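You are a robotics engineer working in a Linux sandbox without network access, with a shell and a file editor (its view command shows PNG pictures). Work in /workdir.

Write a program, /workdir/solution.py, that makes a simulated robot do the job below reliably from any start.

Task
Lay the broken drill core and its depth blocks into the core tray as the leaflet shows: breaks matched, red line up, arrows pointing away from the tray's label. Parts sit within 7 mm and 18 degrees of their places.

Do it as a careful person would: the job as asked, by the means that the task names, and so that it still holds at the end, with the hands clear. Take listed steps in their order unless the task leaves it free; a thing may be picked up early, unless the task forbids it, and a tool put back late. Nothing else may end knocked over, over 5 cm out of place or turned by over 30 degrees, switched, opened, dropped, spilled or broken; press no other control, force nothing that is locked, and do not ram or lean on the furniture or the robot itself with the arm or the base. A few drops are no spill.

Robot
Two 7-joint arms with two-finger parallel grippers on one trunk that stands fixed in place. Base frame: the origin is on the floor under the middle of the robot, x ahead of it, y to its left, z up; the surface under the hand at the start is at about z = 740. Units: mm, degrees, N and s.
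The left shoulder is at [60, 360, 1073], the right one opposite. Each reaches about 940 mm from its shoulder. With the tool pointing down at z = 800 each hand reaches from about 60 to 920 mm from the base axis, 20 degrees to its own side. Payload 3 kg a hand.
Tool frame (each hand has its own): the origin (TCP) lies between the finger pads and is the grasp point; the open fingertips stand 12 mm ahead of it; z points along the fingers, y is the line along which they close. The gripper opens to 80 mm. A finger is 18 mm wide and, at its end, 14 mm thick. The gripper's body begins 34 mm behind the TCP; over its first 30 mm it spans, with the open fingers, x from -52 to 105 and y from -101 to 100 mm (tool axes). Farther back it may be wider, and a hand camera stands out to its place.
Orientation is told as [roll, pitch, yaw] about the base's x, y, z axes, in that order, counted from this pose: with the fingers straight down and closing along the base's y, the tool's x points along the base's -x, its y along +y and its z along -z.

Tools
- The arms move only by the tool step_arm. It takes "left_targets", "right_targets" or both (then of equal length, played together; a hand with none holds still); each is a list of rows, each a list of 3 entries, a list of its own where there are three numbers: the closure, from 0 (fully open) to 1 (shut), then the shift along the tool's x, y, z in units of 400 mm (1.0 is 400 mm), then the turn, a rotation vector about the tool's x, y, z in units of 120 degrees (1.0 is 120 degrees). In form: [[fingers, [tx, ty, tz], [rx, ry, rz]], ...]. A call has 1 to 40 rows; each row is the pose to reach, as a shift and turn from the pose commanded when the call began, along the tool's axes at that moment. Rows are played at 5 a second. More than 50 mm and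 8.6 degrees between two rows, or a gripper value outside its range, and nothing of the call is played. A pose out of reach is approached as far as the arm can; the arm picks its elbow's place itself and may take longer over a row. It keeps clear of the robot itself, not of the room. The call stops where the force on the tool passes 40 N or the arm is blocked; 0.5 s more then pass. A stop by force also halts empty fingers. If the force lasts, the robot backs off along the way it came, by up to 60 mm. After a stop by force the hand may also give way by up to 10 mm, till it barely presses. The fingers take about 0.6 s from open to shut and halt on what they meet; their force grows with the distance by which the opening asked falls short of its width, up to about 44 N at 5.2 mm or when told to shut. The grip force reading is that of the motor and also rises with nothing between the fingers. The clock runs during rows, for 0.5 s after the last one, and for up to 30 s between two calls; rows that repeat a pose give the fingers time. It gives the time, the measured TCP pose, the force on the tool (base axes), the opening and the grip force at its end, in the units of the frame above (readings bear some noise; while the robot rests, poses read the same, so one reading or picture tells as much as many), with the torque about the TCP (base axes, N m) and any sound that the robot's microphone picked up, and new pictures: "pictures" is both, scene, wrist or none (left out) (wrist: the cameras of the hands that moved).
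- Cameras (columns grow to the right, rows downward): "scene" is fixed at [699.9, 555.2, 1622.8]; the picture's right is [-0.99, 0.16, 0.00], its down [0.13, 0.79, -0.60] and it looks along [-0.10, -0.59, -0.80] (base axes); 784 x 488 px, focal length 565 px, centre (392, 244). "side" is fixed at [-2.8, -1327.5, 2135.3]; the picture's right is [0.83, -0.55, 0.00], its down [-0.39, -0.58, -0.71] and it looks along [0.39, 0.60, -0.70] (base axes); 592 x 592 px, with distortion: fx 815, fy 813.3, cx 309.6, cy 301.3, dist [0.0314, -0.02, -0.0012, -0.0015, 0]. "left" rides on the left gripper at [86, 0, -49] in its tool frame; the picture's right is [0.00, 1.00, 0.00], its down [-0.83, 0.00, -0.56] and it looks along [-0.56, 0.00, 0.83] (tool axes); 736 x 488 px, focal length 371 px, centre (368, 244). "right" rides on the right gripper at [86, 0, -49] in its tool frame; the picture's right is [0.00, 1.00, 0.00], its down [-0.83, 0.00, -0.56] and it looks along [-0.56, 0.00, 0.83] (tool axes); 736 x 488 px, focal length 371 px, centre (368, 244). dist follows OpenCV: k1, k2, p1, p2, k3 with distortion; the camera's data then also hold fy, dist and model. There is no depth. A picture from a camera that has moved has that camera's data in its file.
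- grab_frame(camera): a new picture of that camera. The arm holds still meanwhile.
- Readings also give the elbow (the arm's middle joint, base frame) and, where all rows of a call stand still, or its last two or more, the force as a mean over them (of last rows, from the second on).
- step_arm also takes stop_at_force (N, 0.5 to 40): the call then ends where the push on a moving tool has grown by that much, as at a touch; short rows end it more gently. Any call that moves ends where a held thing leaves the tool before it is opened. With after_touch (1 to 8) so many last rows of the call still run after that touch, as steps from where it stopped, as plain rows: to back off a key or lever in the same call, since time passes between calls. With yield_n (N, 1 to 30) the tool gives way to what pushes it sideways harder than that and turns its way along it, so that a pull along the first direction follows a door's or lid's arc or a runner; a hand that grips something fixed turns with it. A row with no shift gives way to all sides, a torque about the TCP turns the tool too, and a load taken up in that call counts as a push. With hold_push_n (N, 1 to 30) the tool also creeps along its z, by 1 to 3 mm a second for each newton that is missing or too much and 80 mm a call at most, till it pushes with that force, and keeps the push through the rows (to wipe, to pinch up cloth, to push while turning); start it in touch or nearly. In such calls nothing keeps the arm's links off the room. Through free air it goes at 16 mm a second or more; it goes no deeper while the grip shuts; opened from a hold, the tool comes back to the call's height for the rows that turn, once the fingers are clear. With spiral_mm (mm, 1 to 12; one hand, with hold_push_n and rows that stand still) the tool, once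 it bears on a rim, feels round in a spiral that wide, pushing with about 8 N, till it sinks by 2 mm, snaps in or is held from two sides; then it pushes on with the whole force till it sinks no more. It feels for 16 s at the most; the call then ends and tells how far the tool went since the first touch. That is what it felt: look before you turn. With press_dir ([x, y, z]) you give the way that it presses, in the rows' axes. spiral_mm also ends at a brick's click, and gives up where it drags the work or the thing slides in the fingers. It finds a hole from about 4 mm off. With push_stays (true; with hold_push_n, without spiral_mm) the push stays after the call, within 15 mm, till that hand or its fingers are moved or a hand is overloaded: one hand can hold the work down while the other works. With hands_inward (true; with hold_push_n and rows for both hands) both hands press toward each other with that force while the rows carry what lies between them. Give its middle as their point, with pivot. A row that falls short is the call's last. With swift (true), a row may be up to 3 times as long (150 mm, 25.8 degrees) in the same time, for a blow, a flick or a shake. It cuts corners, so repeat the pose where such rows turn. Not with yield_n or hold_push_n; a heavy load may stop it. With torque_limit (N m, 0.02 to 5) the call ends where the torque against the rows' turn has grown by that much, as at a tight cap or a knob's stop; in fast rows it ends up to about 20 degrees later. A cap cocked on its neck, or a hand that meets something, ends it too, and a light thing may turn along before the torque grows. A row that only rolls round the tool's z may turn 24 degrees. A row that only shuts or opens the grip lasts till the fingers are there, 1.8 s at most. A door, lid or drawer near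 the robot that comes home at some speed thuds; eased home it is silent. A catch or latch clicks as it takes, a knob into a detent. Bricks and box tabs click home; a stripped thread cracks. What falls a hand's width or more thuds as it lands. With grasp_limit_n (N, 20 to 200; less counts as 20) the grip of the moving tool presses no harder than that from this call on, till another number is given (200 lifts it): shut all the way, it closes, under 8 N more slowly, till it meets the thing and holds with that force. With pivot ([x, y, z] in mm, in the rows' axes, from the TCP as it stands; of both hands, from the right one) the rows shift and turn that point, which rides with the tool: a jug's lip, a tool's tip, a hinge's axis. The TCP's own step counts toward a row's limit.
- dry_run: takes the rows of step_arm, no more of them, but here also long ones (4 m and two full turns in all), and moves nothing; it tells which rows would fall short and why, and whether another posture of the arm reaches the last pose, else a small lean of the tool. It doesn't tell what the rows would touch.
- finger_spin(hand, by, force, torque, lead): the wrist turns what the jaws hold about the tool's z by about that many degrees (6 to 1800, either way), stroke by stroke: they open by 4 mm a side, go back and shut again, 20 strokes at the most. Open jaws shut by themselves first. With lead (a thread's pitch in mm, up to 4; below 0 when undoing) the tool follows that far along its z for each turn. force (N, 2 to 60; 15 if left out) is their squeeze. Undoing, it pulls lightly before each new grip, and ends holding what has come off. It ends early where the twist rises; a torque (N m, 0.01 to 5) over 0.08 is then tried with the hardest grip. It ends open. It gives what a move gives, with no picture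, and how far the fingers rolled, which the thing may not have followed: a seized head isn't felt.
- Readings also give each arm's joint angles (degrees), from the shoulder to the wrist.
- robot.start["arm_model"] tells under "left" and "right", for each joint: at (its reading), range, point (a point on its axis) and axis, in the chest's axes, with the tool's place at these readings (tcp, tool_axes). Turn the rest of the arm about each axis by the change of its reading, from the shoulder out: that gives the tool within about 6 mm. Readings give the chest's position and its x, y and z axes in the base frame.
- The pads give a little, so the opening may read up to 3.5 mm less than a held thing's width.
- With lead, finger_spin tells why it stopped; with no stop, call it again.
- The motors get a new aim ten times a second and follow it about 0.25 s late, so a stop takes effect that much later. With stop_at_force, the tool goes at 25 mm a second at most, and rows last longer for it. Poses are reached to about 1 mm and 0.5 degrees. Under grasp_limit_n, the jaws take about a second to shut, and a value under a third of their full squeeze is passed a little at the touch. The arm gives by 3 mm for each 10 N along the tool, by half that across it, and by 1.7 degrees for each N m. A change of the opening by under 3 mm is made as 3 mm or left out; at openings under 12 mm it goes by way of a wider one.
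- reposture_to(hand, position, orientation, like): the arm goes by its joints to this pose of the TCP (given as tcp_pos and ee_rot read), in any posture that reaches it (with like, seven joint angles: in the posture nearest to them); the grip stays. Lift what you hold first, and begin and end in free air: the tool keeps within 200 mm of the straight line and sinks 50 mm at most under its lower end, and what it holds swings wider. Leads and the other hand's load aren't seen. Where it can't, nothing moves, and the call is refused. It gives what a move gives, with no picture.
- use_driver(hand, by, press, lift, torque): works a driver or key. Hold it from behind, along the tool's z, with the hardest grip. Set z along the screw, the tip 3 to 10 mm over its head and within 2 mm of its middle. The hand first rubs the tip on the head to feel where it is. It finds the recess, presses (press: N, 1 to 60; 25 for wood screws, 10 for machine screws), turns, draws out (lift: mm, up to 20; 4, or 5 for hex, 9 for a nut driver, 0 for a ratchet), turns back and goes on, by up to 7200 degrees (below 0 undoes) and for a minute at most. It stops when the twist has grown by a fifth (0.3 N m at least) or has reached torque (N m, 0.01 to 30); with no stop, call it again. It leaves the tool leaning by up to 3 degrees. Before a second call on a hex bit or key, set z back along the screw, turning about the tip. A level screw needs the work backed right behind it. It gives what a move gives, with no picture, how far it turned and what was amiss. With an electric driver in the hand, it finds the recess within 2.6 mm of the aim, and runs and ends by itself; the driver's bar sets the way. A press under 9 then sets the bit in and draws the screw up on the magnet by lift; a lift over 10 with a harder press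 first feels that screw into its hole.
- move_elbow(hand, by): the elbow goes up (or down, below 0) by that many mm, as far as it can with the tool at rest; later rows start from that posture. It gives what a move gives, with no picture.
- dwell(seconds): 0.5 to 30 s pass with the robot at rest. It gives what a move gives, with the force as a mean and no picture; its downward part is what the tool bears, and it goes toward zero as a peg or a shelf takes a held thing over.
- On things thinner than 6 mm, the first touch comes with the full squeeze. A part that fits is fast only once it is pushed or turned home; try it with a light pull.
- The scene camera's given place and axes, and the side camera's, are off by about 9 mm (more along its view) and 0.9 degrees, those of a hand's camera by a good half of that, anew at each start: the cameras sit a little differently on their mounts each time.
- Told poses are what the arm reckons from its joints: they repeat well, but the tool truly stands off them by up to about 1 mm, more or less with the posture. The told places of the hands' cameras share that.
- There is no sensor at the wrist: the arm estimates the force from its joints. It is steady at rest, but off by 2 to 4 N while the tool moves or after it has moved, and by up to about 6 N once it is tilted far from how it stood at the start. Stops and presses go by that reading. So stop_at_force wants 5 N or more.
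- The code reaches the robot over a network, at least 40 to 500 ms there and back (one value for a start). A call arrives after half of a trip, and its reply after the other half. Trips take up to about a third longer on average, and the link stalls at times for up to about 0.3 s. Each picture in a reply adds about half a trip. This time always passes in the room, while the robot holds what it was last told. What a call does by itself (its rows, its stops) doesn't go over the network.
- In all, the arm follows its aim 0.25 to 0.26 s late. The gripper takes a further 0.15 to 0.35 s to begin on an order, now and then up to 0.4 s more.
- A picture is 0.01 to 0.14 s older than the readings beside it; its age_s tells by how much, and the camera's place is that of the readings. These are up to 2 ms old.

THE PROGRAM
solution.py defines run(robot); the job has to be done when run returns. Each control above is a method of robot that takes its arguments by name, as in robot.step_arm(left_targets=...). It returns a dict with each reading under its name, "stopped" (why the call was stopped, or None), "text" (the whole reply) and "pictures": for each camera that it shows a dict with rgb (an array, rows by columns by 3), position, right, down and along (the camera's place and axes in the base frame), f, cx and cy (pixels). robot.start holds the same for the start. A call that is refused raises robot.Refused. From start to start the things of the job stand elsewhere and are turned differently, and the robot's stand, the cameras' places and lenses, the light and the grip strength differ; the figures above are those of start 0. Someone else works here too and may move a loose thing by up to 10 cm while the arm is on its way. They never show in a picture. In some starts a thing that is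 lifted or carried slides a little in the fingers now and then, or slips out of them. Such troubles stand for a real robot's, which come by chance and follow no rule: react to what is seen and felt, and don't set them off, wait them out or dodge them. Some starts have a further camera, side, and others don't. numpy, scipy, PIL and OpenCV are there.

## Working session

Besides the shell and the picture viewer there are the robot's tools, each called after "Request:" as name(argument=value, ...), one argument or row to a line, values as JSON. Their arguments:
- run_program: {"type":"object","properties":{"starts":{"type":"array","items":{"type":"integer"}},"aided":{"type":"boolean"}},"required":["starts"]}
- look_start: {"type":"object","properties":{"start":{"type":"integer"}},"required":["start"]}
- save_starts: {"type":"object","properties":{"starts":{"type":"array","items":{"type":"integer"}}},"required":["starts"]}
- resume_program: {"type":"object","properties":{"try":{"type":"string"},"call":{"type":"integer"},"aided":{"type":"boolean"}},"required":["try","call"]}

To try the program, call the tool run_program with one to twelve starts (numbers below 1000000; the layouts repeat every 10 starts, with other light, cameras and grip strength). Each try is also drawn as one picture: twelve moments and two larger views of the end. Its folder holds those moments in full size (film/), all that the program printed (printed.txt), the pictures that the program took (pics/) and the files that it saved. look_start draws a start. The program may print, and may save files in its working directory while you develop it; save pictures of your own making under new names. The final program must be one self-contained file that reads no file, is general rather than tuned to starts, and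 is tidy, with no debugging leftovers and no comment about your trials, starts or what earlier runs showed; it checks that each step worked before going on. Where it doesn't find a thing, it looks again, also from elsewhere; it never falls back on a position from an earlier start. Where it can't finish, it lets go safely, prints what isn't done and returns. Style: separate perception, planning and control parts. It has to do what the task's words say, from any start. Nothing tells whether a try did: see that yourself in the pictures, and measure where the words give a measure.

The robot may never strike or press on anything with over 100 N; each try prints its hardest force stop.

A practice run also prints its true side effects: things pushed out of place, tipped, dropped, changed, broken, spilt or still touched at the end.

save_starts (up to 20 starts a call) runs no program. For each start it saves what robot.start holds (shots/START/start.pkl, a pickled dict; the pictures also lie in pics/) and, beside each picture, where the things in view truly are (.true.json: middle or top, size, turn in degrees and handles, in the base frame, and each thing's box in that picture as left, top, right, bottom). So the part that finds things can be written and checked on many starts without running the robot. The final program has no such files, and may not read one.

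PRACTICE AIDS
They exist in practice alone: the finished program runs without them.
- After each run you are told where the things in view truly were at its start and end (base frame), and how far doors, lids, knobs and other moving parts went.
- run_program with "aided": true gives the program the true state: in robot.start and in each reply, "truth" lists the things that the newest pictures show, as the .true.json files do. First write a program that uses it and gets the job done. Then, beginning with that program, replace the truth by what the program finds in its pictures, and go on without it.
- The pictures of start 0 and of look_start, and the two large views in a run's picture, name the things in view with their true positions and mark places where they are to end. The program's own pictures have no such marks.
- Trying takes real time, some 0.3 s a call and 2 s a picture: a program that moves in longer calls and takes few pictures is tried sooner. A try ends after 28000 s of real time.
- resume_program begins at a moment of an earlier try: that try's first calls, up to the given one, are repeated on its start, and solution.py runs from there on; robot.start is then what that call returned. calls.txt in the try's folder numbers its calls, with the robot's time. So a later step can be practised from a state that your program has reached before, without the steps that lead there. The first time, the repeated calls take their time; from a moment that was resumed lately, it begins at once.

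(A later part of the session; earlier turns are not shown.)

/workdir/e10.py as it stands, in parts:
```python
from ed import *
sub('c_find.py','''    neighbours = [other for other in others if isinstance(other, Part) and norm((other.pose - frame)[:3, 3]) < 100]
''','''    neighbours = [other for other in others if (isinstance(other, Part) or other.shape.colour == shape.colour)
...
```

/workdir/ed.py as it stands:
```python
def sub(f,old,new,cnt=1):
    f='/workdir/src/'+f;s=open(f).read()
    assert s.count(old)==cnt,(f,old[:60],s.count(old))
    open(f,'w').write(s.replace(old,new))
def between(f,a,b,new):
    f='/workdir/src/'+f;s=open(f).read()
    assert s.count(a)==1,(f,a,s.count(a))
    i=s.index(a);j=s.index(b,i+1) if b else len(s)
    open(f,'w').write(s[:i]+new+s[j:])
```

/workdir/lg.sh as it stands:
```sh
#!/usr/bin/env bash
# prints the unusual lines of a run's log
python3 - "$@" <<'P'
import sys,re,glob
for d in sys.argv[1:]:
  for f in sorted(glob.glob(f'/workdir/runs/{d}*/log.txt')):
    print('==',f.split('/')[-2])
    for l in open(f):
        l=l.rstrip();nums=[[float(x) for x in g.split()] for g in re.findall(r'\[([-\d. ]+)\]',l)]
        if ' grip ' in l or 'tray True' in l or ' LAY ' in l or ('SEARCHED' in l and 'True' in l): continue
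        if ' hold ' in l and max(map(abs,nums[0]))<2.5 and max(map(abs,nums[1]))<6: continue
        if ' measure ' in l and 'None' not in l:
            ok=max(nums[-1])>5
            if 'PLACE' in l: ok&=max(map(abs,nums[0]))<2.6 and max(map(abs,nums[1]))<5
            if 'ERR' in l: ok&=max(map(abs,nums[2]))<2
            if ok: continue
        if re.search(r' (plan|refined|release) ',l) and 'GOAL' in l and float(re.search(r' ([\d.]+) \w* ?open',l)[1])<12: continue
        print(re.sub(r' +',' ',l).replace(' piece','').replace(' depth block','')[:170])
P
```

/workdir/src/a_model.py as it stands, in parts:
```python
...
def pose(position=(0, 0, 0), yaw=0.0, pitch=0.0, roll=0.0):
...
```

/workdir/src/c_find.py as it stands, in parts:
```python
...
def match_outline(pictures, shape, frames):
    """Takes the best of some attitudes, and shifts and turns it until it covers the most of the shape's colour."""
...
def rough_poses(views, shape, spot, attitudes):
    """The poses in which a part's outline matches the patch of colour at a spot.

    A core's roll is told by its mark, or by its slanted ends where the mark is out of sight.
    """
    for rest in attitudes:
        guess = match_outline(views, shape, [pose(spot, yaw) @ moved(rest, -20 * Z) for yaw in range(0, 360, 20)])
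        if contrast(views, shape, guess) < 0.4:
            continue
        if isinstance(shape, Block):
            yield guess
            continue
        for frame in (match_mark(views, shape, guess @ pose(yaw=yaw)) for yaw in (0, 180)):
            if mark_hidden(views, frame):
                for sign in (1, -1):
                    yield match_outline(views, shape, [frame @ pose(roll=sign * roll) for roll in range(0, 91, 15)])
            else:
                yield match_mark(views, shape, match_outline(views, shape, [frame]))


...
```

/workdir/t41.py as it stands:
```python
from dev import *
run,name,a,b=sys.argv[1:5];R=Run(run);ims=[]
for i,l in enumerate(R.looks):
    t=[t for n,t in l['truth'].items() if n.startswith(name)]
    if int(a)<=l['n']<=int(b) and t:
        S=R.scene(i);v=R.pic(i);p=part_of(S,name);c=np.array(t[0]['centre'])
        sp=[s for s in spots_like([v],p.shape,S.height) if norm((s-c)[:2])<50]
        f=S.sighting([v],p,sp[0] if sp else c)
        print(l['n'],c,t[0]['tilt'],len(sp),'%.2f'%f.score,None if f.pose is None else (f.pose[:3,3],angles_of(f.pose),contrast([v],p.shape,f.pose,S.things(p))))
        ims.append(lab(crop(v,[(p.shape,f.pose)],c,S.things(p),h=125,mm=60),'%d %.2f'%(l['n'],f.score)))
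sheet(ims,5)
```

View /workdir/v/a.png

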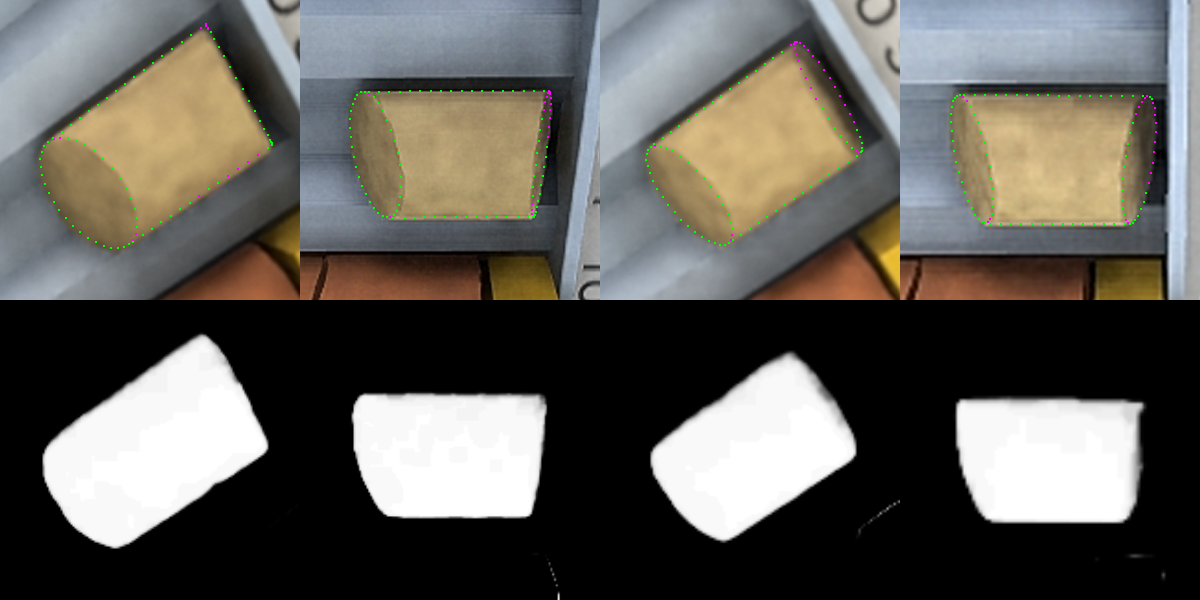

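```bash
cd /workdir && cat > e.py <<'E'
from ed import *
sub('c_find.py','''                for sign in (1, -1):
                    yield match_outline(views, shape, [frame @ pose(roll=sign * roll) for roll in range(0, 91, 15)])
''','''                yield from (match_outline(views, shape, [frame @ pose(roll=roll)]) for roll in (-72, -24, 24, 72))
''')
sub('c_find.py',"A core's roll is told by its mark, or by its slanted ends where the mark is out of sight.","A core's roll is told by its mark; where that is out of sight, several rolls are given.")
E
python e.py; python t41.py 020_start44 "short sand" 309 356 | cut -c1-120; ./lg.sh 020_start46 | sed 's/scores.*//;s/squar open//' | grep -v "INSPECT\|PLACE" | cut -c1-130
```

```text
310 [716.  10. 763.] 90 1 0.20 (array([716.87, -15.35, 772.58]), array([101.41,  58.72,  -7.28]), np.float64(0.813013326
313 [716.  10. 763.] 90 1 0.65 (array([715.04,  12.92, 764.42]), array([-89.15,  -0.01, -91.84]), np.float64(0.919827906
318 [716.  10. 763.] 90 0 0.00 None
320 [716.  10. 763.] 90 1 0.60 (array([715.26,  11.8 , 764.42]), array([-90.1 ,   0.01, -87.39]), np.float64(0.888639374
322 [716.  10. 763.] 90 1 0.49 (array([713.53,  10.15, 768.39]), array([-93.02,  -0.04, 146.68]), np.float64(0.846139735
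326 [716.  10. 763.] 90 1 0.63 (array([717.18,  13.19, 764.42]), array([-91.37,  -0.1 , -93.58]), np.float64(0.894483221
331 [716.  10. 763.] 90 1 0.65 (array([715.9 ,  11.61, 764.42]), array([-90.46,   0.01, -89.57]), np.float64(0.804672455
336 [716.  10. 763.] 90 1 0.63 (array([716.08,  13.22, 764.4 ]), array([-88.17,  -0.12, -89.77]), np.float64(0.867233842
342 [716.  10. 763.] 90 0 0.00 None
347 [716.  10. 763.] 90 0 0.00 None
349 [716.  10. 763.] 90 0 0.00 None
351 [716.  10. 763.] 90 1 0.60 (array([712.88,   2.36, 779.96]), array([-73.14,  56.36, 121.82]), np.float64(0.887822398
354 [716.  10. 763.] 90 1 0.54 (array([715.55,  12.07, 764.4 ]), array([-89.61,  -0.02, -90.11]), np.float64(0.871413237
356 [716.  10. 763.] 90 1 0.69 (array([715.23,  12.78, 764.42]), array([-89.27,  -0.01, -91.53]), np.float64(0.923305412
== 020_start46
 52 86 survey True [ 715.5 -160. 740.3][-90.1 -0. 0.1] 2 racks, leaflet [ -0.2 109.8 -0.2] missing ['short marl'] 354s
 55 120 FOUND short marl [ 768. -541.1 766.3][-89.6 0. 0.1] ERR [-0. -0.4 0.3] 0
 70 154 plan short laterite right 23.8  44 lift 0.0 REST [548. 304. 758.3][45. -0. 0.] 4.9s
 78 176 ! stopped in row 6 (right hand): the held thing left the tool; the commanded pose is now the []
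 79 177 short right [ 717.6 -148.3 818.2] yaw 49 tilt 22 lean -9 aim [546.9 305.1 792.7] yaw 48 tilt 22 lean -9
 82 180 FOUND short laterite [ 749.6 -209.9 774.2][44.8 -0. 37.1] ERR [ 0.9 -0.6 -0.8] -0 tilt 36
 82 180 plan short laterite right 20.9  44 lift 0.0 REST [ 576. -224. 758.3][-45. -0. 0.] 2.8s
100 223 ! stopped in row 12 (right hand): the held thing left the tool; the commanded pose is now th []
103 228 CHAOS drop [750.6 -86.1 826.9] yaw 99 tilt 4 lean -4
110 239 FOUND short laterite [ 715.4 -141.3 766.3][ 90.2 -0.6 145.9] ERR [-0.6 5.9 3.3] 0 tilt 70
110 239 plan short laterite right 124.6  44 lift 0.0 REST [548. 304. 758.3][ 45. -0. 126.] 4.6s
112 249 plan short laterite right 140.3  44 lift 1.4 REST [548. 304. 758.3][ 45. -0. 144.] 5.9s
120 275 CHAOS drop [586.7 196.2 826.9] yaw 58 tilt 19 lean -7
128 290 FOUND short laterite [601.8 143. 777.3][-170.9 -0. -18.2] ERR [ 0.6 0.5 -0.7] 0 tilt 18
139 316 CHAOS drop [749.1 -28.9 841.3] yaw 79 tilt 4 lean -3
147 333 FOUND short laterite [703.9 29.4 765.3][-100. 0. 95.5] ERR [ 2.3 -0.8 -4.7] 12 tilt 97
147 333 plan short laterite left 64.9  44 lift 1.4 REST [548. 304. 758.3][45. -0. 54.] 7.4s
149 347 plan short laterite left 65.2  44 lift 0.0 REST [548. 304. 758.3][45. -0. 54.] 5.3s
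158 374 ! stopped in row 9 (left hand): the force on the tool changed by as much as was asked; the c []
162 378 plan short laterite left 36.3  44 lift 0.0 REST [548. 304. 758.3][-45. -0. 18.] 2.5s
169 396 release NO MOVE
169 396 release short laterite left 12.6  44 lift 0.0 REST [548. 304. 758.3][-135. -0. 18.] 0.1s
172 403 CHAOS drop [549.6 302.8 793.8] yaw -105 tilt 13 lean -10
175 407 FOUND short laterite [548.5 300.8 758.2][-82.1 -0. 18.2] ERR [-0. 0.6 0.2] -0 tilt 18
188 438 CHAOS drop [700.8 56.7 828.2] yaw 93 tilt 10 lean -10
194 452 FOUND short laterite [632.4 92.2 766.2][ -90.1 0. -179.4] ERR [0.4 1. 0.2] -0 tilt 180
194 452 plan short laterite left 154.8  44 lift 0.0 REST [548. 304. 758.3][ 45. -0. -162.] 5.0s
202 478 CHAOS drop [602.4 296.3 814.9] yaw 45 tilt 13 lean 13
209 489 FOUND short laterite [609.6 318.2 758.2][ -0.6 -0. 164.3] ERR [-0.1 0.2 0.2] -1 tilt 126
209 489 plan short laterite left 91.3 skew_ open 80 lift 0.0 REST [884. 168. 758.3][-45. -0. 162.] 2.6s
211 497 plan short laterite left 74.4 skew_ open 80 lift 0.0 REST [884. 168. 758.3][-90. -0. 126.] 2.2s
222 520 plan short laterite left 95.9  44 lift 0.0 REST [548. 304. 758.3][-135. -0. 90.] 4.1s
228 539 ! stopped in row 13 (left hand): the held thing left the tool; the commanded pose is now the []
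241 567 FOUND short laterite [765.6 235.5 771.5][ -90.2 -5.8 -145.9] ERR [-0.4 -0.7 5.8] -0 tilt 154
241 567 plan short laterite left 123.4  44 lift 0.0 REST [548. 304. 758.3][ 45. -0. -126.] 6.2s
243 581 plan short laterite left 153.9  44 lift 0.0 REST [548. 304. 758.3][-135. -0. 162.] 4.8s
245 588 plan short laterite left 138.3  44 lift 0.0 REST [548. 304. 758.3][-135. -0. 144.] 6.0s
256 613 plan short laterite left 109.7  44 lift 0.0 REST [548. 304. 758.3][-135. -0. 108.] 12.0s
268 646 plan short laterite left 34.5 touch open 80 lift 0.0 REST [566.7 287.7 758.3][-134.7 0. 108.4] 0.3s
271 656 ! stopped in row 19 (left hand): the force on the tool changed by as much as was asked; the []
272 657 short left [499.3 285.1 798.9] yaw -59 tilt 12 lean -11 aim [498.6 285.4 795.3] yaw -60 tilt 12 lean -12
277 664 plan short laterite left 17.5 touch open 80 lift 0.0 REST [579. 275.7 758.2][-134.6 0. 54.5] 0.3s
280 672 ! stopped in row 20 (left hand): the force on the tool changed by as much as was asked; the []
281 673 short left [511.4 273.4 799.3] yaw -60 tilt 12 lean -12 aim [510.8 274. 795.3] yaw -60 tilt 12 lean -12
307 725 plan long laterite left 21.0  44 lift 0.0 REST [540. 292. 758.3][ 0. -0. 0.] 8.4s
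312 746 plan long laterite left 50.0  44 lift 0.0 REST [560. 340. 758.3][ 90. -0. -36.] 14.6s
320 778 ! stopped in row 9 (left hand): the force on the tool changed by as much as was asked; the c []
324 783 plan long laterite left 22.0  44 lift 3.5 GOAL 3.1s
327 793 refined long laterite left 21.9  44 lift 3.5 GOAL 0.0s
412 984 hold [-0.2 0.4 -3.2][-0.2 -0.6 0.6] ERR [ 0.5 -0.7 0.8] -0 tilt 1
462 1090 hold [ 1.3 0. -5.2][-0.1 0.8 0.5] ERR [ 0.4 -0.8 1.2] -0 tilt 1
525 1222 plan short granite left 15.4  44 lift 0.0 REST [556. -84. 758.3][ 0. -0. 0.] 2.0s
552 1290 ! stopped in row 6 (right hand): the held thing left the tool; the commanded pose is now the []
553 1292 short right [618.6 -48.6 819.5] yaw 180 tilt 1 lean -1 aim [ 657.6 -186.2 825.4] yaw 90 tilt 0 lean -0
557 1299 FOUND short granite [596.8 -51.1 758.3][-20.4 0. -31.7] ERR [ 0.1 -0.1 0.3] -0 tilt 30
585 1368 tray False [ 715. -160.3 740.3][-90. -0. 0.1]
620 1442 END real 1832s cpu 372s 292 MB worst seen [ 2.5 11.9] true tilt 11
```

```bash
cd /workdir && ls && wc -l src/*.py && cat mk.sh && cat src/a_model.py
```

```text
colstat.py
colstat2.py
colstat3.py
dev.py
e.py
e1.py
e10.py
e2.py
e3.py
e4.py
e5.py
e6.py
e7.py
e8.py
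e9.py
ed.py
evc.py
evm.py
fit_tray.py
kin.py
lg.sh
lib0.py
mk.sh
mont.py
o0.txt
o1.txt
pics
pv.py
runs
shots
sim.py
solution.py
src
src_bak1
src_bak2
src_bak3
start0
t1.py
t10.py
t11.py
t12.py
t13.py
t14.py
t15.py
t16.py
t17.py
t18.py
t19.py
t2.py
t20.py
t21.py
t22.py
t23.py
t24.py
t25.py
t26.py
t27.py
t28.py
t29.py
t3.py
t30.py
t31.py
t32.py
t33.py
t34.py
t35.py
t36.py
t37.py
t38.py
t39.py
t4.py
t40.py
t41.py
t42.py
t5.py
t6.py
t7.py
t8.py
t9.py
v
   354 src/a_model.py
   247 src/b_percept.py
    57 src/base0.py
   254 src/c_find.py
    16 src/chaos.py
    27 src/collect.py
   233 src/d_scene.py
    77 src/debug.py
   439 src/e_plan.py
   341 src/f_control.py
     8 src/only.py
    32 src/test1.py
    13 src/test2.py
    23 src/test3.py
  2121 total
#!/usr/bin/env bash
cd /workdir; cat src/[a-z]_*.py "$@" > solution.py; python -m pyflakes solution.py 2>/dev/null | head; python -c "import ast;ast.parse(open('solution.py').read())"; wc -l solution.py
"""Lay a broken drill core and its depth blocks into the core tray, as the leaflet shows.

Models      the shapes of the parts, the tray, the racks and the hand, and the leaflet's plan.
Perception  calibrates the hand cameras on the tray and fits those shapes to the pictures.
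Planning    picks arm, grasp and, where needed, a spot to set a part down and take it anew.
Control     moves the arms, and checks each step by sight and by feel before the next.

Lengths are in mm, angles in degrees; poses are 4 x 4 matrices in the base frame.
"""
import contextlib
import functools
import itertools
import operator
import zlib
from collections import namedtuple

import cv2
import numpy as np
from scipy import ndimage
from scipy.spatial import cKDTree
from scipy.spatial.transform import Rotation

# ======================================================================================
# Geometry
# ======================================================================================

X, Y, Z = np.eye(3)


def pose(position=(0, 0, 0), yaw=0.0, pitch=0.0, roll=0.0):
    cy, cp, cr = np.cos(np.radians([yaw, pitch, roll]))
    sy, sp, sr = np.sin(np.radians([yaw, pitch, roll]))
    return np.array([[cy * cp, cy * sp * sr - sy * cr, cy * sp * cr + sy * sr, position[0]],
                     [sy * cp, sy * sp * sr + cy * cr, sy * sp * cr - cy * sr, position[1]],
                     [-sp, cp * sr, cp * cr, position[2]],
                     [0.0, 0.0, 0.0, 1.0]])


def moved(frame, shift=(0, 0, 0), turn=None):
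    """The frame shifted, and turned about its own origin; both are given in base axes."""
    result = frame.copy()
    result[..., :3, 3] += shift
    if turn is not None:
        result[..., :3, :3] = cv2.Rodrigues(np.radians(turn))[0] @ frame[..., :3, :3]
    return result


def apply(frame, points):
    """Points of a frame (or of each in a stack of frames) in the frame's parent."""
    if frame.ndim == 2:
        return np.asarray(points) @ frame[:3, :3].T + frame[:3, 3]
    return np.asarray(points) @ frame[:, :3, :3].transpose(0, 2, 1) + frame[:, None, :3, 3]


def local(frame, points):
    return (np.asarray(points) - frame[:3, 3]) @ frame[:3, :3]


def inverse(frame):
    return np.linalg.inv(frame)


def norm(vectors):
    return np.linalg.norm(vectors, axis=-1)


def unit(vectors):
    return vectors / np.maximum(norm(vectors), 1e-9)[..., None]


def dot(first, second):
    return (first * second).sum(axis=-1)


def bearing(vectors, zero, quarter):
    """The angles of vectors, counted from one direction toward another at right angles to it."""
    return np.degrees(np.arctan2(dot(vectors, quarter), dot(vectors, zero)))


def tilt_of(frame):
    return np.degrees(np.arccos(np.clip(frame[..., 2, 2], -1, 1)))


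def turn_of(frame):
    return Rotation.from_matrix(frame[..., :3, :3]).as_rotvec(degrees=True)


def angles_of(frame):
    """Yaw, pitch and roll, as pose() takes them."""
    return np.degrees([np.arctan2(frame[1, 0], frame[0, 0]), -np.arcsin(np.clip(frame[2, 0], -1, 1)),
                       np.arctan2(frame[2, 1], frame[2, 2])])


def alike(frames, other, distance, angle):
    """Whether frames lie within a distance and an angle of another."""
    cosines = ((frames * other)[..., :3, :3].sum(axis=(-1, -2)) - 1) / 2
    return (norm((frames - other)[..., :3, 3]) < distance) & (cosines > np.cos(np.radians(angle)))


def wrapped(angle):
    return (angle + 180.0) % 360.0 - 180.0


def thinned(points, spacing):
    return np.unique((points / spacing).round() * spacing, axis=0)


def grid(*axes):
    return np.stack(np.meshgrid(*axes, indexing="ij"), axis=-1).astype(float)


# ======================================================================================
# Models
# ======================================================================================

def edge_points(start, end, outward, spacing):
    """Rows of (point, direction, outward normal) along a straight edge."""
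    start, end = np.asarray(start, float), np.asarray(end, float)
    count = max(1, round(norm(end - start) / spacing))
    rows = np.empty((count, 3, 3))
    rows[:, 0] = start + np.outer((np.arange(count) + 0.5) / count, end - start)
    rows[:, 1], rows[:, 2] = unit(end - start), outward
    return rows


class Prism:
    """An anticlockwise (y, z) profile drawn out along x, between the faces x = end + y tan(slant)."""
    CELL, BORDER = 0.5, 24

    def __init__(self, profile, ends, slants=(0, 0), spacing=4.0, smooth=False):
        self.profile, self.ends = np.array(profile, float), np.array(ends, float)
        self.slopes = np.tan(np.radians(slants))
        rims = [np.column_stack([end + slope * self.profile[:, 0], self.profile])
                for end, slope in zip(self.ends, self.slopes)]
        self.corners = np.concatenate(rims)
        self.faces = unit(np.array([[-1, self.slopes[0], 0], [1, -self.slopes[1], 0]]))
        sides = np.roll(self.profile, -1, axis=0) - self.profile
        normals = unit(np.column_stack([np.zeros(len(sides)), sides[:, 1], -sides[:, 0]]))
        edges = [edge_points(rim[i - 1], rim[i], normals[i - 1] + face, spacing)
                 for rim, face in zip(rims, self.faces) for i in range(len(rim))]
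        if not smooth:
            edges += [edge_points(rims[0][i], rims[1][i], normals[i - 1] + normals[i], spacing)
                      for i in range(len(normals))]
        self.edges = np.concatenate(edges)
        self.origin = self.profile.min(axis=0) - self.BORDER
        cells = grid(*(np.arange(low, high + self.BORDER, self.CELL)
                       for low, high in zip(self.origin, self.profile.max(axis=0))))
        outline = self.profile.astype(np.float32)
        self.section = -np.array([[cv2.pointPolygonTest(outline, cell, True) for cell in row]
                                  for row in cells.tolist()])

    def distance(self, points):
        """Signed distance of points from the surface, below 0 inside."""
        cells = (points[..., 1:] - self.origin) / self.CELL
        inside = np.clip(cells, 0, np.array(self.section.shape) - 1)
        across = ndimage.map_coordinates(self.section, np.moveaxis(inside, -1, 0), order=1)
        across += np.abs(cells - inside).max(axis=-1) * self.CELL
        along = (points @ self.faces.T - self.ends * self.faces[:, 0]).max(axis=-1)
        return np.where((across > 0) & (along > 0), np.hypot(across, along), np.maximum(across, along))


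class Shape:
    """A rigid thing of one colour, put together from prisms.

    rests are the ways in which a part lies on a table, and outlines those among them that look different.
    leanings sample the ways in which it may lie when something props it up.
    """
    mark_edges, symmetries, rests, most_turn = np.empty((0, 3, 3)), [pose()], [pose()], 100

    def __init__(self, colour, *prisms):
        self.colour, self.prisms = colour, prisms
        self.corners = np.concatenate([prism.corners for prism in prisms])
        self.low, self.high = self.corners.min(axis=0), self.corners.max(axis=0)

    def distance(self, points, limit):
        """Signed distance of points in the shape's frame, told up to a limit."""
        result = np.full(points.shape[:-1], float(limit))
        near = ((points > self.low - limit) & (points < self.high + limit)).all(axis=-1)
        if near.any():
            result[near] = np.min([prism.distance(points[near]) for prism in self.prisms], axis=0).clip(max=limit)
        return result

    def edges(self, eye):
        return np.concatenate([prism.edges for prism in self.prisms])

    def rests_near(self, frame):
        """The ways of lying into which one grasp can turn the shape from a pose, the nearest first."""
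        turns = np.degrees(np.arccos(np.clip([rest[2, :3] @ frame[2, :3] for rest in self.rests], -1, 1)))
        return [self.rests[i] for i in np.argsort(turns) if turns[i] < turns.min() + self.most_turn]


class Core(Shape):
    """A piece of core. Its arrow points along x and its red line faces z. It rests on one of its facets."""
    RADIUS, FACET = 18.0, 18
    LINE, ARROW_FOOT, ARROW_TIP, ARROW_WIDTH = 1.5, -7.0, 9.5, 8.0
    rests = [pose((0, 0, 18), roll=roll) for roll in range(-180, 180, FACET)]
    outlines, most_turn = [pose((0, 0, 18))], 42
    leanings = [pose((0, 0, z), pitch=pitch) for z, pitch in ((50, 0), (34, 25), (38, 50), (34, 80))]

    def __init__(self, colour, length, slants):
        around = np.radians(np.arange(0, 360, 10))
        ring = self.RADIUS * np.column_stack([np.cos(around), np.sin(around)])
        super().__init__(colour, Prism(ring, (-length / 2, length / 2), slants, smooth=True))
        self.length = length
        self.skin = np.concatenate([self.corners[:36:3] * (1 - t) + self.corners[36::3] * t
                                    for t in np.linspace(0, 1, 7)])
        end, taper = length / 2 - 3, self.ARROW_WIDTH / (self.ARROW_TIP - self.ARROW_FOOT)
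        half = [(-end, self.LINE), (self.ARROW_FOOT, self.LINE), (self.ARROW_FOOT, self.ARROW_WIDTH),
                (self.ARROW_TIP - self.LINE / taper, self.LINE), (end, self.LINE)]
        self.mark_edges = np.concatenate([
            edge_points((x0, side * y0, 0), (x1, side * y1, 0),
                        unit(np.array([y0 - y1, side * (x1 - x0), 0])), 4.0 if y0 == y1 else 1.5)
            for (x0, y0), (x1, y1) in zip(half, half[1:]) for side in (1, -1)])
        top = grid(np.arange(-end, end, 1.5), np.arange(-6, 7, 1.5), [0]).reshape(-1, 3)
        spread = np.where(top[:, 0] > self.ARROW_FOOT, (self.ARROW_TIP - top[:, 0]) * taper, 0)
        self.mark = top[np.abs(top[:, 1]) < np.maximum(spread, 1)]
        for points in (self.mark, self.mark_edges[:, 0]):
            points[:, 2] = np.sqrt((self.RADIUS + 0.4) ** 2 - points[:, 1] ** 2)

    def edges(self, eye):
        towards = np.arctan2(eye[2], eye[1])
        aside = np.arccos(self.RADIUS / max(norm(eye[1:]), self.RADIUS))
        prism, flanks = self.prisms[0], []
        for angle in (towards - aside, towards + aside):
            normal = np.array([0, np.cos(angle), np.sin(angle)])
            start, end = (self.RADIUS * normal + x * X for x in prism.ends + prism.slopes * self.RADIUS * normal[1])
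            flanks.append(edge_points(start, end, normal, 3.0))
        return np.concatenate([prism.edges] + flanks)


class Block(Shape):
    """A depth block: thin along x, with its lower corners cut to fit a channel. Both faces bear the depth."""
    symmetries = [pose(), pose(yaw=180)]
    rests = [pose((0, 0, 20)), pose((0, 0, 20), roll=180), pose((0, 0, 10), pitch=90), pose((0, 0, 10), pitch=-90),
             *(pose((0, 0, z), roll=sign * roll) for z, roll in ((18.5, 90), (19.5, 46)) for sign in (1, -1))]
    outlines = rests[:3] + rests[4::2]
    leanings = [pose((0, 0, 26), 0, pitch, roll) for pitch in (0, 30, -30, 60, -60)
                for roll in range(0, 181, max(abs(pitch), 36))] + [pose((0, 0, 50), pitch=90)]

    def __init__(self, colour):
        profile = [(-7.4, -20), (7.4, -20), (18.1, -9), (18.1, 19.9), (-18.1, 19.9), (-18.1, -9)]
        super().__init__(colour, Prism(profile, (-9.8, 9.8), spacing=3.0))
        self.skin = np.concatenate([self.corners, self.prisms[0].edges[::3, 0]])


def box(low, high, spacing=8.0):
    return Prism([low[1:], (high[1], low[2]), high[1:], (low[1], high[2])], (low[0], high[0]), spacing=spacing)


def channelled(half_length, half_width, pitch, floor, rim=()):
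    """A board with three channels along x. rim is the outer end of its top's profile."""
    channel = [(20.5, floor + 12), (8.5, floor), (-8.5, floor), (-20.5, floor + 12)]
    rim = list(rim) or [(half_width, floor + 12)]
    top = [(middle + y, z) for middle in (pitch, 0, -pitch) for y, z in channel]
    profile = [(-half_width, 0), (half_width, 0)] + rim + top + [(-y, z) for y, z in reversed(rim)]
    return Prism(profile, (-half_length, half_length), spacing=14.0)


TABLE_HEIGHT, LEAFLET_HEIGHT, LEAFLET_SLOPE = 740.0, 290.0, 60.0

# The tray's frame lies on the table under its middle; x points away from the label.
TRAY_END, TRAY_PITCH, TRAY_FLOOR = 154.5, 58.0, 5.0
TRAY_WALLS = [box((x, -91, 0), (x + 5, 91, 32), 5) for x in (-TRAY_END - 5, TRAY_END)]
TRAY = Shape("tray", channelled(TRAY_END, 91, TRAY_PITCH, TRAY_FLOOR, [(91, 19.5), (87, 19.5), (87, 17)]), *TRAY_WALLS)
PLAIN_TRAY = Shape("tray", box((-TRAY_END, -91, 0), (TRAY_END, 91, 19.5)), *TRAY_WALLS)
LABEL = Shape("pale", box((-185, -91, 0), (-TRAY_END - 5, 91, 5)))
RACK_END, RACK_PITCH, RACK_FLOOR = 112.5, 68.0, 8.0
RACK = Shape("wood", channelled(RACK_END, 102, RACK_PITCH, RACK_FLOOR))

# The leaflet's steps: one channel each, filled from the label on. A part is given with the
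# x of its middle in the tray; a core with its length and its breaks' slants.
LEAFLET = [
    (TRAY_PITCH, [("yellow depth block", -142.5, Block("yellow")),
                  ("short laterite piece", -103.0, Core("laterite", 56.5, (0, 20))),
                  ("long laterite piece", -30.6, Core("laterite", 83.0, (20, -15))),
                  ("short sandstone piece", 38.0, Core("sandstone", 48.7, (-15, 25))),
                  ("long sandstone piece", 108.2, Core("sandstone", 86.5, (25, 0)))]),
    (0.0, [("green depth block", -142.5, Block("green")),
           ("long marl piece", -88.7, Core("marl", 84.2, (0, -24))),
           ("short marl piece", -17.5, Core("marl", 52.5, (-24, 14))),
           ("long limestone piece", 52.1, Core("pale", 80.5, (14, -20))),
           ("short limestone piece", 123.4, Core("pale", 56.5, (-20, 0)))]),
    (-TRAY_PITCH, [("red depth block", -142.5, Block("red")),
                   ("short basalt piece", -105.4, Core("basalt", 50.7, (0, 18))),
                   ("long basalt piece", -39.3, Core("basalt", 76.4, (18, -25))),
                   ("short granite piece", 25.8, Core("granite", 48.4, (-25, -8))),
                   ("long granite piece", 91.5, Core("granite", 76.6, (-8, 0))),
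                   ("white depth block", 141.8, Block("pale"))]),
]


def leaflet_stand(ends):
    """The room that a leaflet's sloping board and its stand take; y points away from the reader."""
    back = LEAFLET_HEIGHT / np.tan(np.radians(LEAFLET_SLOPE))
    return Shape("pale", Prism([(0, 0), (back, 0), (back, LEAFLET_HEIGHT)], ends))


def box_skin(low, high, spacing):
    points = grid(*(np.linspace(a, b, int(np.ceil((b - a) / spacing)) + 1) for a, b in zip(low, high))).reshape(-1, 3)
    return points[((points == low) | (points == high)).any(axis=1)]


# The robot. The boxes are given in the tool's frame, a finger's from its pad outward.
SIDES = {"left": 1, "right": -1}
SHOULDERS = {side: np.array([60.0, 360.0 * sign, 1073.0]) for side, sign in SIDES.items()}
UPPER_ARM, FOREARM, WRIST_BEHIND, WRIST_ASIDE = 326.6, 392.8, 207.0, 88.0
HOME_PLACE, HOME_JOINTS = (340, 430, 1060), (14, -49, 0, 162, 0, 67, 14)
FINGERS_DOWN = np.diag([-1.0, 1.0, -1.0, 1.0])
CAMERA_PLACE, CAMERA_AIM = np.array([86.0, 0.0, -49.0]), np.array([-0.41, 0.0, 0.91])
WIDE_OPEN, PAD_AHEAD, PAD_HALF_WIDTH, PALM_BEHIND = 80.0, 12.0, 9.0, 34.0
FINGER_BOXES = [((-9, 0, -7), (9, 14.5, 12), 5), ((-10, 4, -20), (10, 21, -12), 10), ((-11, 10, -34), (11, 27, -26), 11)]
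BODY_BOXES = [((-21, -94, -45), (21, 94, -34), 12), ((-23, -101, -100), (23, 101, -45), 16),
              ((-32, -45, -126), (32, 45, -50), 22), ((-53, -16, -85), (107, 16, -38), 16)]


class Hand:
    """Points on the hand's skin, spaced more or less widely."""

    def __init__(self, coarseness):
        self.finger, self.body = (np.concatenate([box_skin(low, high, coarseness * step) for low, high, step in boxes])
                                  for boxes in (FINGER_BOXES, BODY_BOXES))

    def fingers(self, openings):
        finger = self.finger + np.multiply.outer(openings, Y[None] / 2)
        return np.concatenate([finger, finger * [1, -1, 1]], axis=-2)


HAND, ROUGH_HAND, HAND_CORNERS = Hand(1), Hand(1.7), Hand(100)


def tool_pose(position, yaw=0.0, pitch=0.0):
    return pose(position, yaw, pitch) @ FINGERS_DOWN


class Thing:
    """A shape, and where it was last seen (None where that isn't known)."""

    def __init__(self, shape, frame=None):
        self.shape, self.pose = shape, frame

    def distance(self, points, limit):
        return self.shape.distance(local(self.pose, points), limit)


class Part(Thing):
    """A thing with a place in the tray's frame. While it is missing, clues are the poses where it may be."""

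    def __init__(self, name, shape, place):
        super().__init__(shape)
        self.name, self.place = name, place
        self.held, self.clues = False, []

    def lose(self):
        self.pose, self.clues = None, [self.pose]
```

```bash
cd /workdir && cat src/b_percept.py
```

```text
# ======================================================================================
# Perception: pictures and colours
# ======================================================================================

# log(red / green), log(blue / green) and log brightness, less the table's: mean, then spread.
# Things that take on their surroundings' tint in shade have a second entry for that.
COLOURS = {
    "table": [((-0.003, 0.005, 0.05), (0.018, 0.026, 0.25)), ((0.008, -0.015, -0.55), (0.017, 0.024, 0.3))],
    "pale": [((-0.052, 0.097, 0.2), (0.02, 0.028, 0.3)), ((-0.036, 0.066, -0.4), (0.02, 0.028, 0.25))],
    "tray": [((-0.166, 0.24, 0.15), (0.022, 0.028, 0.28)), ((-0.155, 0.235, -0.5), (0.03, 0.04, 0.3))],
    "wood": [((0.135, -0.105, -0.2), (0.032, 0.042, 0.3)), ((0.2, -0.18, -0.85), (0.05, 0.06, 0.35))],
    "laterite": [((0.41, -0.27, -0.45), (0.05, 0.07, 0.33)), ((0.37, -0.24, -1.25), (0.04, 0.06, 0.25))],
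    "sandstone": [((0.077, -0.185, -0.12), (0.022, 0.032, 0.33))],
    "marl": [((-0.168, -0.04, -0.38), (0.03, 0.04, 0.35))],
    "basalt": [((-0.063, 0.178, -0.75), (0.028, 0.033, 0.3)), ((-0.01, 0.12, -1.5), (0.035, 0.04, 0.3))],
    "granite": [((0.2, 0.06, -0.2), (0.04, 0.035, 0.33)), ((0.25, 0.0, -1.1), (0.035, 0.04, 0.35))],
    "yellow": [((0.125, -1.03, -0.2), (0.05, 0.25, 0.35))],
    "green": [((-0.65, -0.235, -0.55), (0.16, 0.07, 0.35))],
    "red": [((0.85, 0.06, -0.45), (0.17, 0.1, 0.35))],
}


def log_colours(rgb, blur):
    logs = np.log(cv2.GaussianBlur(rgb.astype(np.float32), (0, 0), blur) + 4)
    return np.dstack([logs[..., 0] - logs[..., 1], logs[..., 2] - logs[..., 1], logs.mean(axis=2)])


def likelihood(values, mean, spread):
    squares = np.square((values - np.float32(mean)) / np.float32(spread)) @ np.ones(3, np.float32)
    return np.exp(-0.5 * np.minimum(squares, 80)) / float(np.prod(spread))


def sample(image, pixels):
    """The image's values at pixel places given in any array shape; 0 outside it."""
    count = pixels.size // 2
    rows = np.zeros((count // 64 + 1, 64, 2), np.float32)
    rows.reshape(-1, 2)[:count] = pixels.reshape(-1, 2)
    values = cv2.remap(image, rows, None, cv2.INTER_LINEAR).reshape((-1,) + image.shape[2:])
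    return values[:count].reshape(pixels.shape[:-1] + image.shape[2:])


def packed(shares):
    """An image of values from 0 to 1 in little memory."""
    return zlib.compress((shares * 50).round().astype(np.uint8), 1)


def unpacked(data):
    return np.frombuffer(zlib.decompress(data), np.uint8) / np.float32(50)


class Camera:
    """What is learnt of a hand camera: how it sits off its told pose, and how the table looks in it."""

    def __init__(self):
        self.mount, self.table_colour = pose(), None


class Picture:
    """A hand camera's picture. covers are the corner sets of what rides with the hand and blocks the view."""

    def __init__(self, shot, camera, covers):
        self.rgb, self.camera, self.covers = shot["rgb"], camera, covers
        self.focal, self.centre = shot["f"], np.array([shot["cx"], shot["cy"]]) - 0.5
        self.told = pose(shot["position"])
        self.told[:3, :3] = Rotation.from_matrix(
            np.column_stack([shot["right"], shot["down"], shot["along"]])).as_matrix()
        self.locate()

    def locate(self):
        """Takes over the camera's calibration."""
        self.pose = self.told @ self.camera.mount
        self.eye = self.pose[:3, 3]
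        self.open = 1 - cv2.dilate(self.mask(self.covers), np.ones((9, 9)))

    def cover(self, corners):
        self.covers.append(corners)
        self.locate()

    def project(self, points):
        seen = local(self.pose, points)
        pixels = self.focal * seen[..., :2] / np.maximum(seen[..., 2:], 1.0) + self.centre
        return np.where(seen[..., 2:] > 0, pixels, 1e3 * seen[..., :2]).clip(-2e4, 2e4)

    def mask(self, corner_sets):
        """1 where any of these convex bodies shows."""
        image = np.zeros(self.rgb.shape[:2], np.float32)
        for corners in corner_sets:
            if (local(self.pose, corners)[:, 2] > 0).all():
                cv2.fillConvexPoly(image, cv2.convexHull(self.project(corners).round().astype(np.int32)), 1)
        return image

    def shows(self, points):
        return sample(self.open, self.project(points)) > 0.99

    @functools.lru_cache(maxsize=4)
    def colours(self):
        return log_colours(self.rgb, 0.6) * np.float32([3, 3, 1])

    def maps(self):
        """The packed maps of how likely each pixel is to show each colour, or any ground that parts lie on."""
        values = log_colours(self.rgb, 1.0) - np.float32(self.camera.table_colour)
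        odds = {name: sum(likelihood(values, *entry) for entry in entries) for name, entries in COLOURS.items()}
        total = sum(odds.values()) + 0.3
        odds["ground"] = odds["table"] + odds["wood"] + odds["tray"]
        return {name: packed(odd / total) for name, odd in odds.items()}

    def share(self, colour):
        return unpacked(self.maps[colour]).reshape(self.open.shape)

    def body(self, shape):
        """For each pixel, how likely it is to show a thing like this, with its red mark if it has one."""
        key = "marked " + shape.colour if len(shape.mark_edges) else shape.colour
        if key not in self.maps:
            own = self.share(shape.colour)
            marked = own + np.minimum(self.share("red"), cv2.dilate(own, np.ones((51, 51))))
            self.maps[key] = packed(cv2.morphologyEx(marked, cv2.MORPH_CLOSE, np.ones((7, 7))))
        return self.share(key)


def seen_share(pictures, images, points):
    """The mean of the images at these points, over the pictures that show them."""
    total = count = 0.0
    for picture, image in zip(pictures, images):
        pixels = picture.project(points)
        weight = sample(picture.open, pixels)
        total, count = total + weight * sample(image, pixels), count + weight
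    return total / np.maximum(count, 0.5)


# ======================================================================================
# Perception: fitting a shape to the edges in pictures
# ======================================================================================

Edges = namedtuple("Edges", "points normals targets weights")
Fit = namedtuple("Fit", "pose score count")
NO_FIT, score_of = Fit(None, 0.0, 0), operator.attrgetter("score")
RAY_STEPS = np.r_[-40:-5:6, -3, -1.5, 1.5, 3, 5:30:3, 30:110:6]


def find_edges(picture, shape, frame, others, reach):
    """For each visible point on the shape's edges, the likeliest edge within reach pixels of it."""
    eye = local(frame, picture.eye)
    rows = np.concatenate([shape.edges(eye), shape.mark_edges])
    painted = np.arange(len(rows)) >= len(rows) - len(shape.mark_edges)
    keep = picture.shows(apply(frame, rows[:, 0])) & ~(painted & (unit(eye - rows[:, 0])[:, 2] < 0.2))
    rows, painted = rows[keep], painted[keep]
    rays = rows[:, None, 0] + unit(eye - rows[:, 0])[:, None] * RAY_STEPS[:, None]
    inside = shape.distance(rays, 1.0) < -0.15
    crease = inside[:, RAY_STEPS < 0].any(axis=1)
    keep = ~inside[:, RAY_STEPS > 0].any(axis=1)
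    ahead = apply(frame, rays[:, RAY_STEPS > 0])
    for other in others:
        keep &= other.distance(ahead, 1.0).min(axis=1) > 0.1
    if keep.sum() < 5:
        return None
    rows, painted, crease = rows[keep], painted[keep, None], crease[keep, None]

    pixels = picture.project(apply(frame, rows[:, 0]))
    along, outward = (picture.project(apply(frame, rows[:, 0] + 0.2 * rows[:, i])) - pixels for i in (1, 2))
    along = unit(along)
    normals = along[:, ::-1] * [1, -1]
    normals *= np.where(dot(normals, outward) < 0, -1, 1)[:, None]
    offsets = np.arange(-round(reach) - 3, round(reach) + 3.1, 0.5)
    lines = pixels[:, None] + normals[:, None] * offsets[:, None]
    strips = np.stack([lines + step * along[:, None] for step in (-1.5, 0, 1.5)])
    colours, body, red, shown = (sample(image, strips).mean(axis=0) for image in (
        picture.colours(), picture.body(shape), picture.share("red"), picture.open))

    before, after = slice(1, -11), slice(11, -1)
    expected = np.where(painted, (0.15 + red[:, 3:-9]) * (1 - red[:, after]),
                        np.where(crease, (0.1 + body[:, before]) * body[:, after],
                                 (0.1 + body[:, before]) * (1 - 0.75 * body[:, after])))
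    step = colours[:, 8:-4] - colours[:, 4:-8]
    strength = np.where(painted, np.maximum(-step[..., 0], 0), norm(step))
    if len(shape.mark_edges):
        strength *= np.where(crease & ~painted, 1 - np.maximum(red[:, 3:-9], red[:, 9:-3]), 1)
    offsets = offsets[6:-6]
    merit = expected * np.tanh(strength / 0.2) * np.exp(-0.5 * (offsets / reach) ** 2)
    merit *= (np.minimum(shown[:, before], shown[:, after]) > 0.99) & (strength > 0.04)
    peaks = (strength[:, 1:-1] >= strength[:, :-2]) & (strength[:, 1:-1] > strength[:, 2:])
    merit = merit[:, 1:-1] * peaks
    best = merit.argmax(axis=1) + 1
    low, top, high = (strength[np.arange(len(best)), best + i] for i in (-1, 0, 1))
    found = offsets[best] + np.clip(0.25 * (high - low) / np.maximum(2 * top - low - high, 1e-6), -0.25, 0.25)
    return Edges(rows[:, 0], normals, pixels + normals * found[:, None], np.minimum(3 * merit.max(axis=1), 1))


def edge_errors(picture, frame, edges):
    """The edges' errors in pixels, and how they grow with a step of the shape and of the camera's mount."""
    points = apply(frame, edges.points)
    errors = dot(picture.project(points) - edges.targets, edges.normals)
    seen = local(picture.pose, points)
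    slope = np.column_stack([edges.normals, -dot(edges.normals, seen[:, :2]) / seen[:, 2]])
    slope *= picture.focal / seen[:, 2:]
    in_base = slope @ picture.pose[:3, :3].T
    return (errors, np.hstack([in_base, np.radians(np.cross(points - frame[:3, 3], in_base))]),
            -np.hstack([slope, np.radians(np.cross(seen, slope))]))


def fit(pictures, shape, guess, others=(), reaches=(5, 3, 1.5, 1), slack=(10, 10, 10, 20, 20, 20), axes=None,
        cameras=()):
    """Moves a shape from a guess until its edges lie on those in the pictures.

    reaches are the search widths of the rounds in mm. slack is how far the guess may be off, along and
    about its own axes or the given ones. The mounts of the given cameras are adjusted along with the shape.
    """
    frame, score, count = guess, 0.0, 0
    others = [other for other in others if other.distance(guess[None, :3, 3], 200)[0] < norm(shape.high) + 110]
    own_axes = np.kron(np.eye(2), (guess if axes is None else axes)[:3, :3].T) / np.array(slack)[:, None]
    for reach in reaches:
        found = []
        for picture in pictures:
            pixels = max(2.0, reach * picture.focal / norm(picture.eye - frame[:3, 3]))
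            edges = find_edges(picture, shape, frame, others, pixels)
            if edges:
                found.append((picture, edges, pixels))
        if not found:
            return Fit(guess, 0.0, 0)
        for tolerance in (1.0, 0.5, 0.3):
            matrix = np.zeros((6 + 6 * len(cameras),) * 2)
            vector = np.zeros(len(matrix))
            matrix[:6, :6] = own_axes.T @ own_axes
            vector[:6] = matrix[:6, :6] @ np.r_[(frame - guess)[:3, 3], turn_of(frame @ inverse(guess))]
            for i, camera in enumerate(cameras):
                span, firmness = slice(6 + 6 * i, 12 + 6 * i), 1 / np.square([5, 5, 8, 0.6, 0.6, 0.6])
                matrix[span, span] = np.diag(firmness)
                vector[span] = firmness * np.r_[camera.mount[:3, 3], turn_of(camera.mount)]
            hits = []
            for picture, edges, pixels in found:
                errors, by_shape, by_mount = edge_errors(picture, frame, edges)
                slopes = np.hstack([by_shape] + [by_mount * (camera is picture.camera) for camera in cameras])
                weights = 0.3 * edges.weights / (1 + (errors / (tolerance * pixels)) ** 2) ** 2
                matrix += slopes.T @ (weights[:, None] * slopes)
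                vector += slopes.T @ (weights * errors)
                hits.append(edges.weights * (np.abs(errors) < 0.6 * pixels))
            change = -np.linalg.solve(matrix, vector).reshape(-1, 2, 3)
            frame = moved(frame, *change[0])
            for camera, step in zip(cameras, change[1:]):
                camera.mount = camera.mount @ moved(pose(), *step)
            for picture in pictures if cameras else ():
                picture.locate()
            score, count = np.concatenate(hits).mean(), sum(map(len, hits))
    return Fit(frame, score, count)
```

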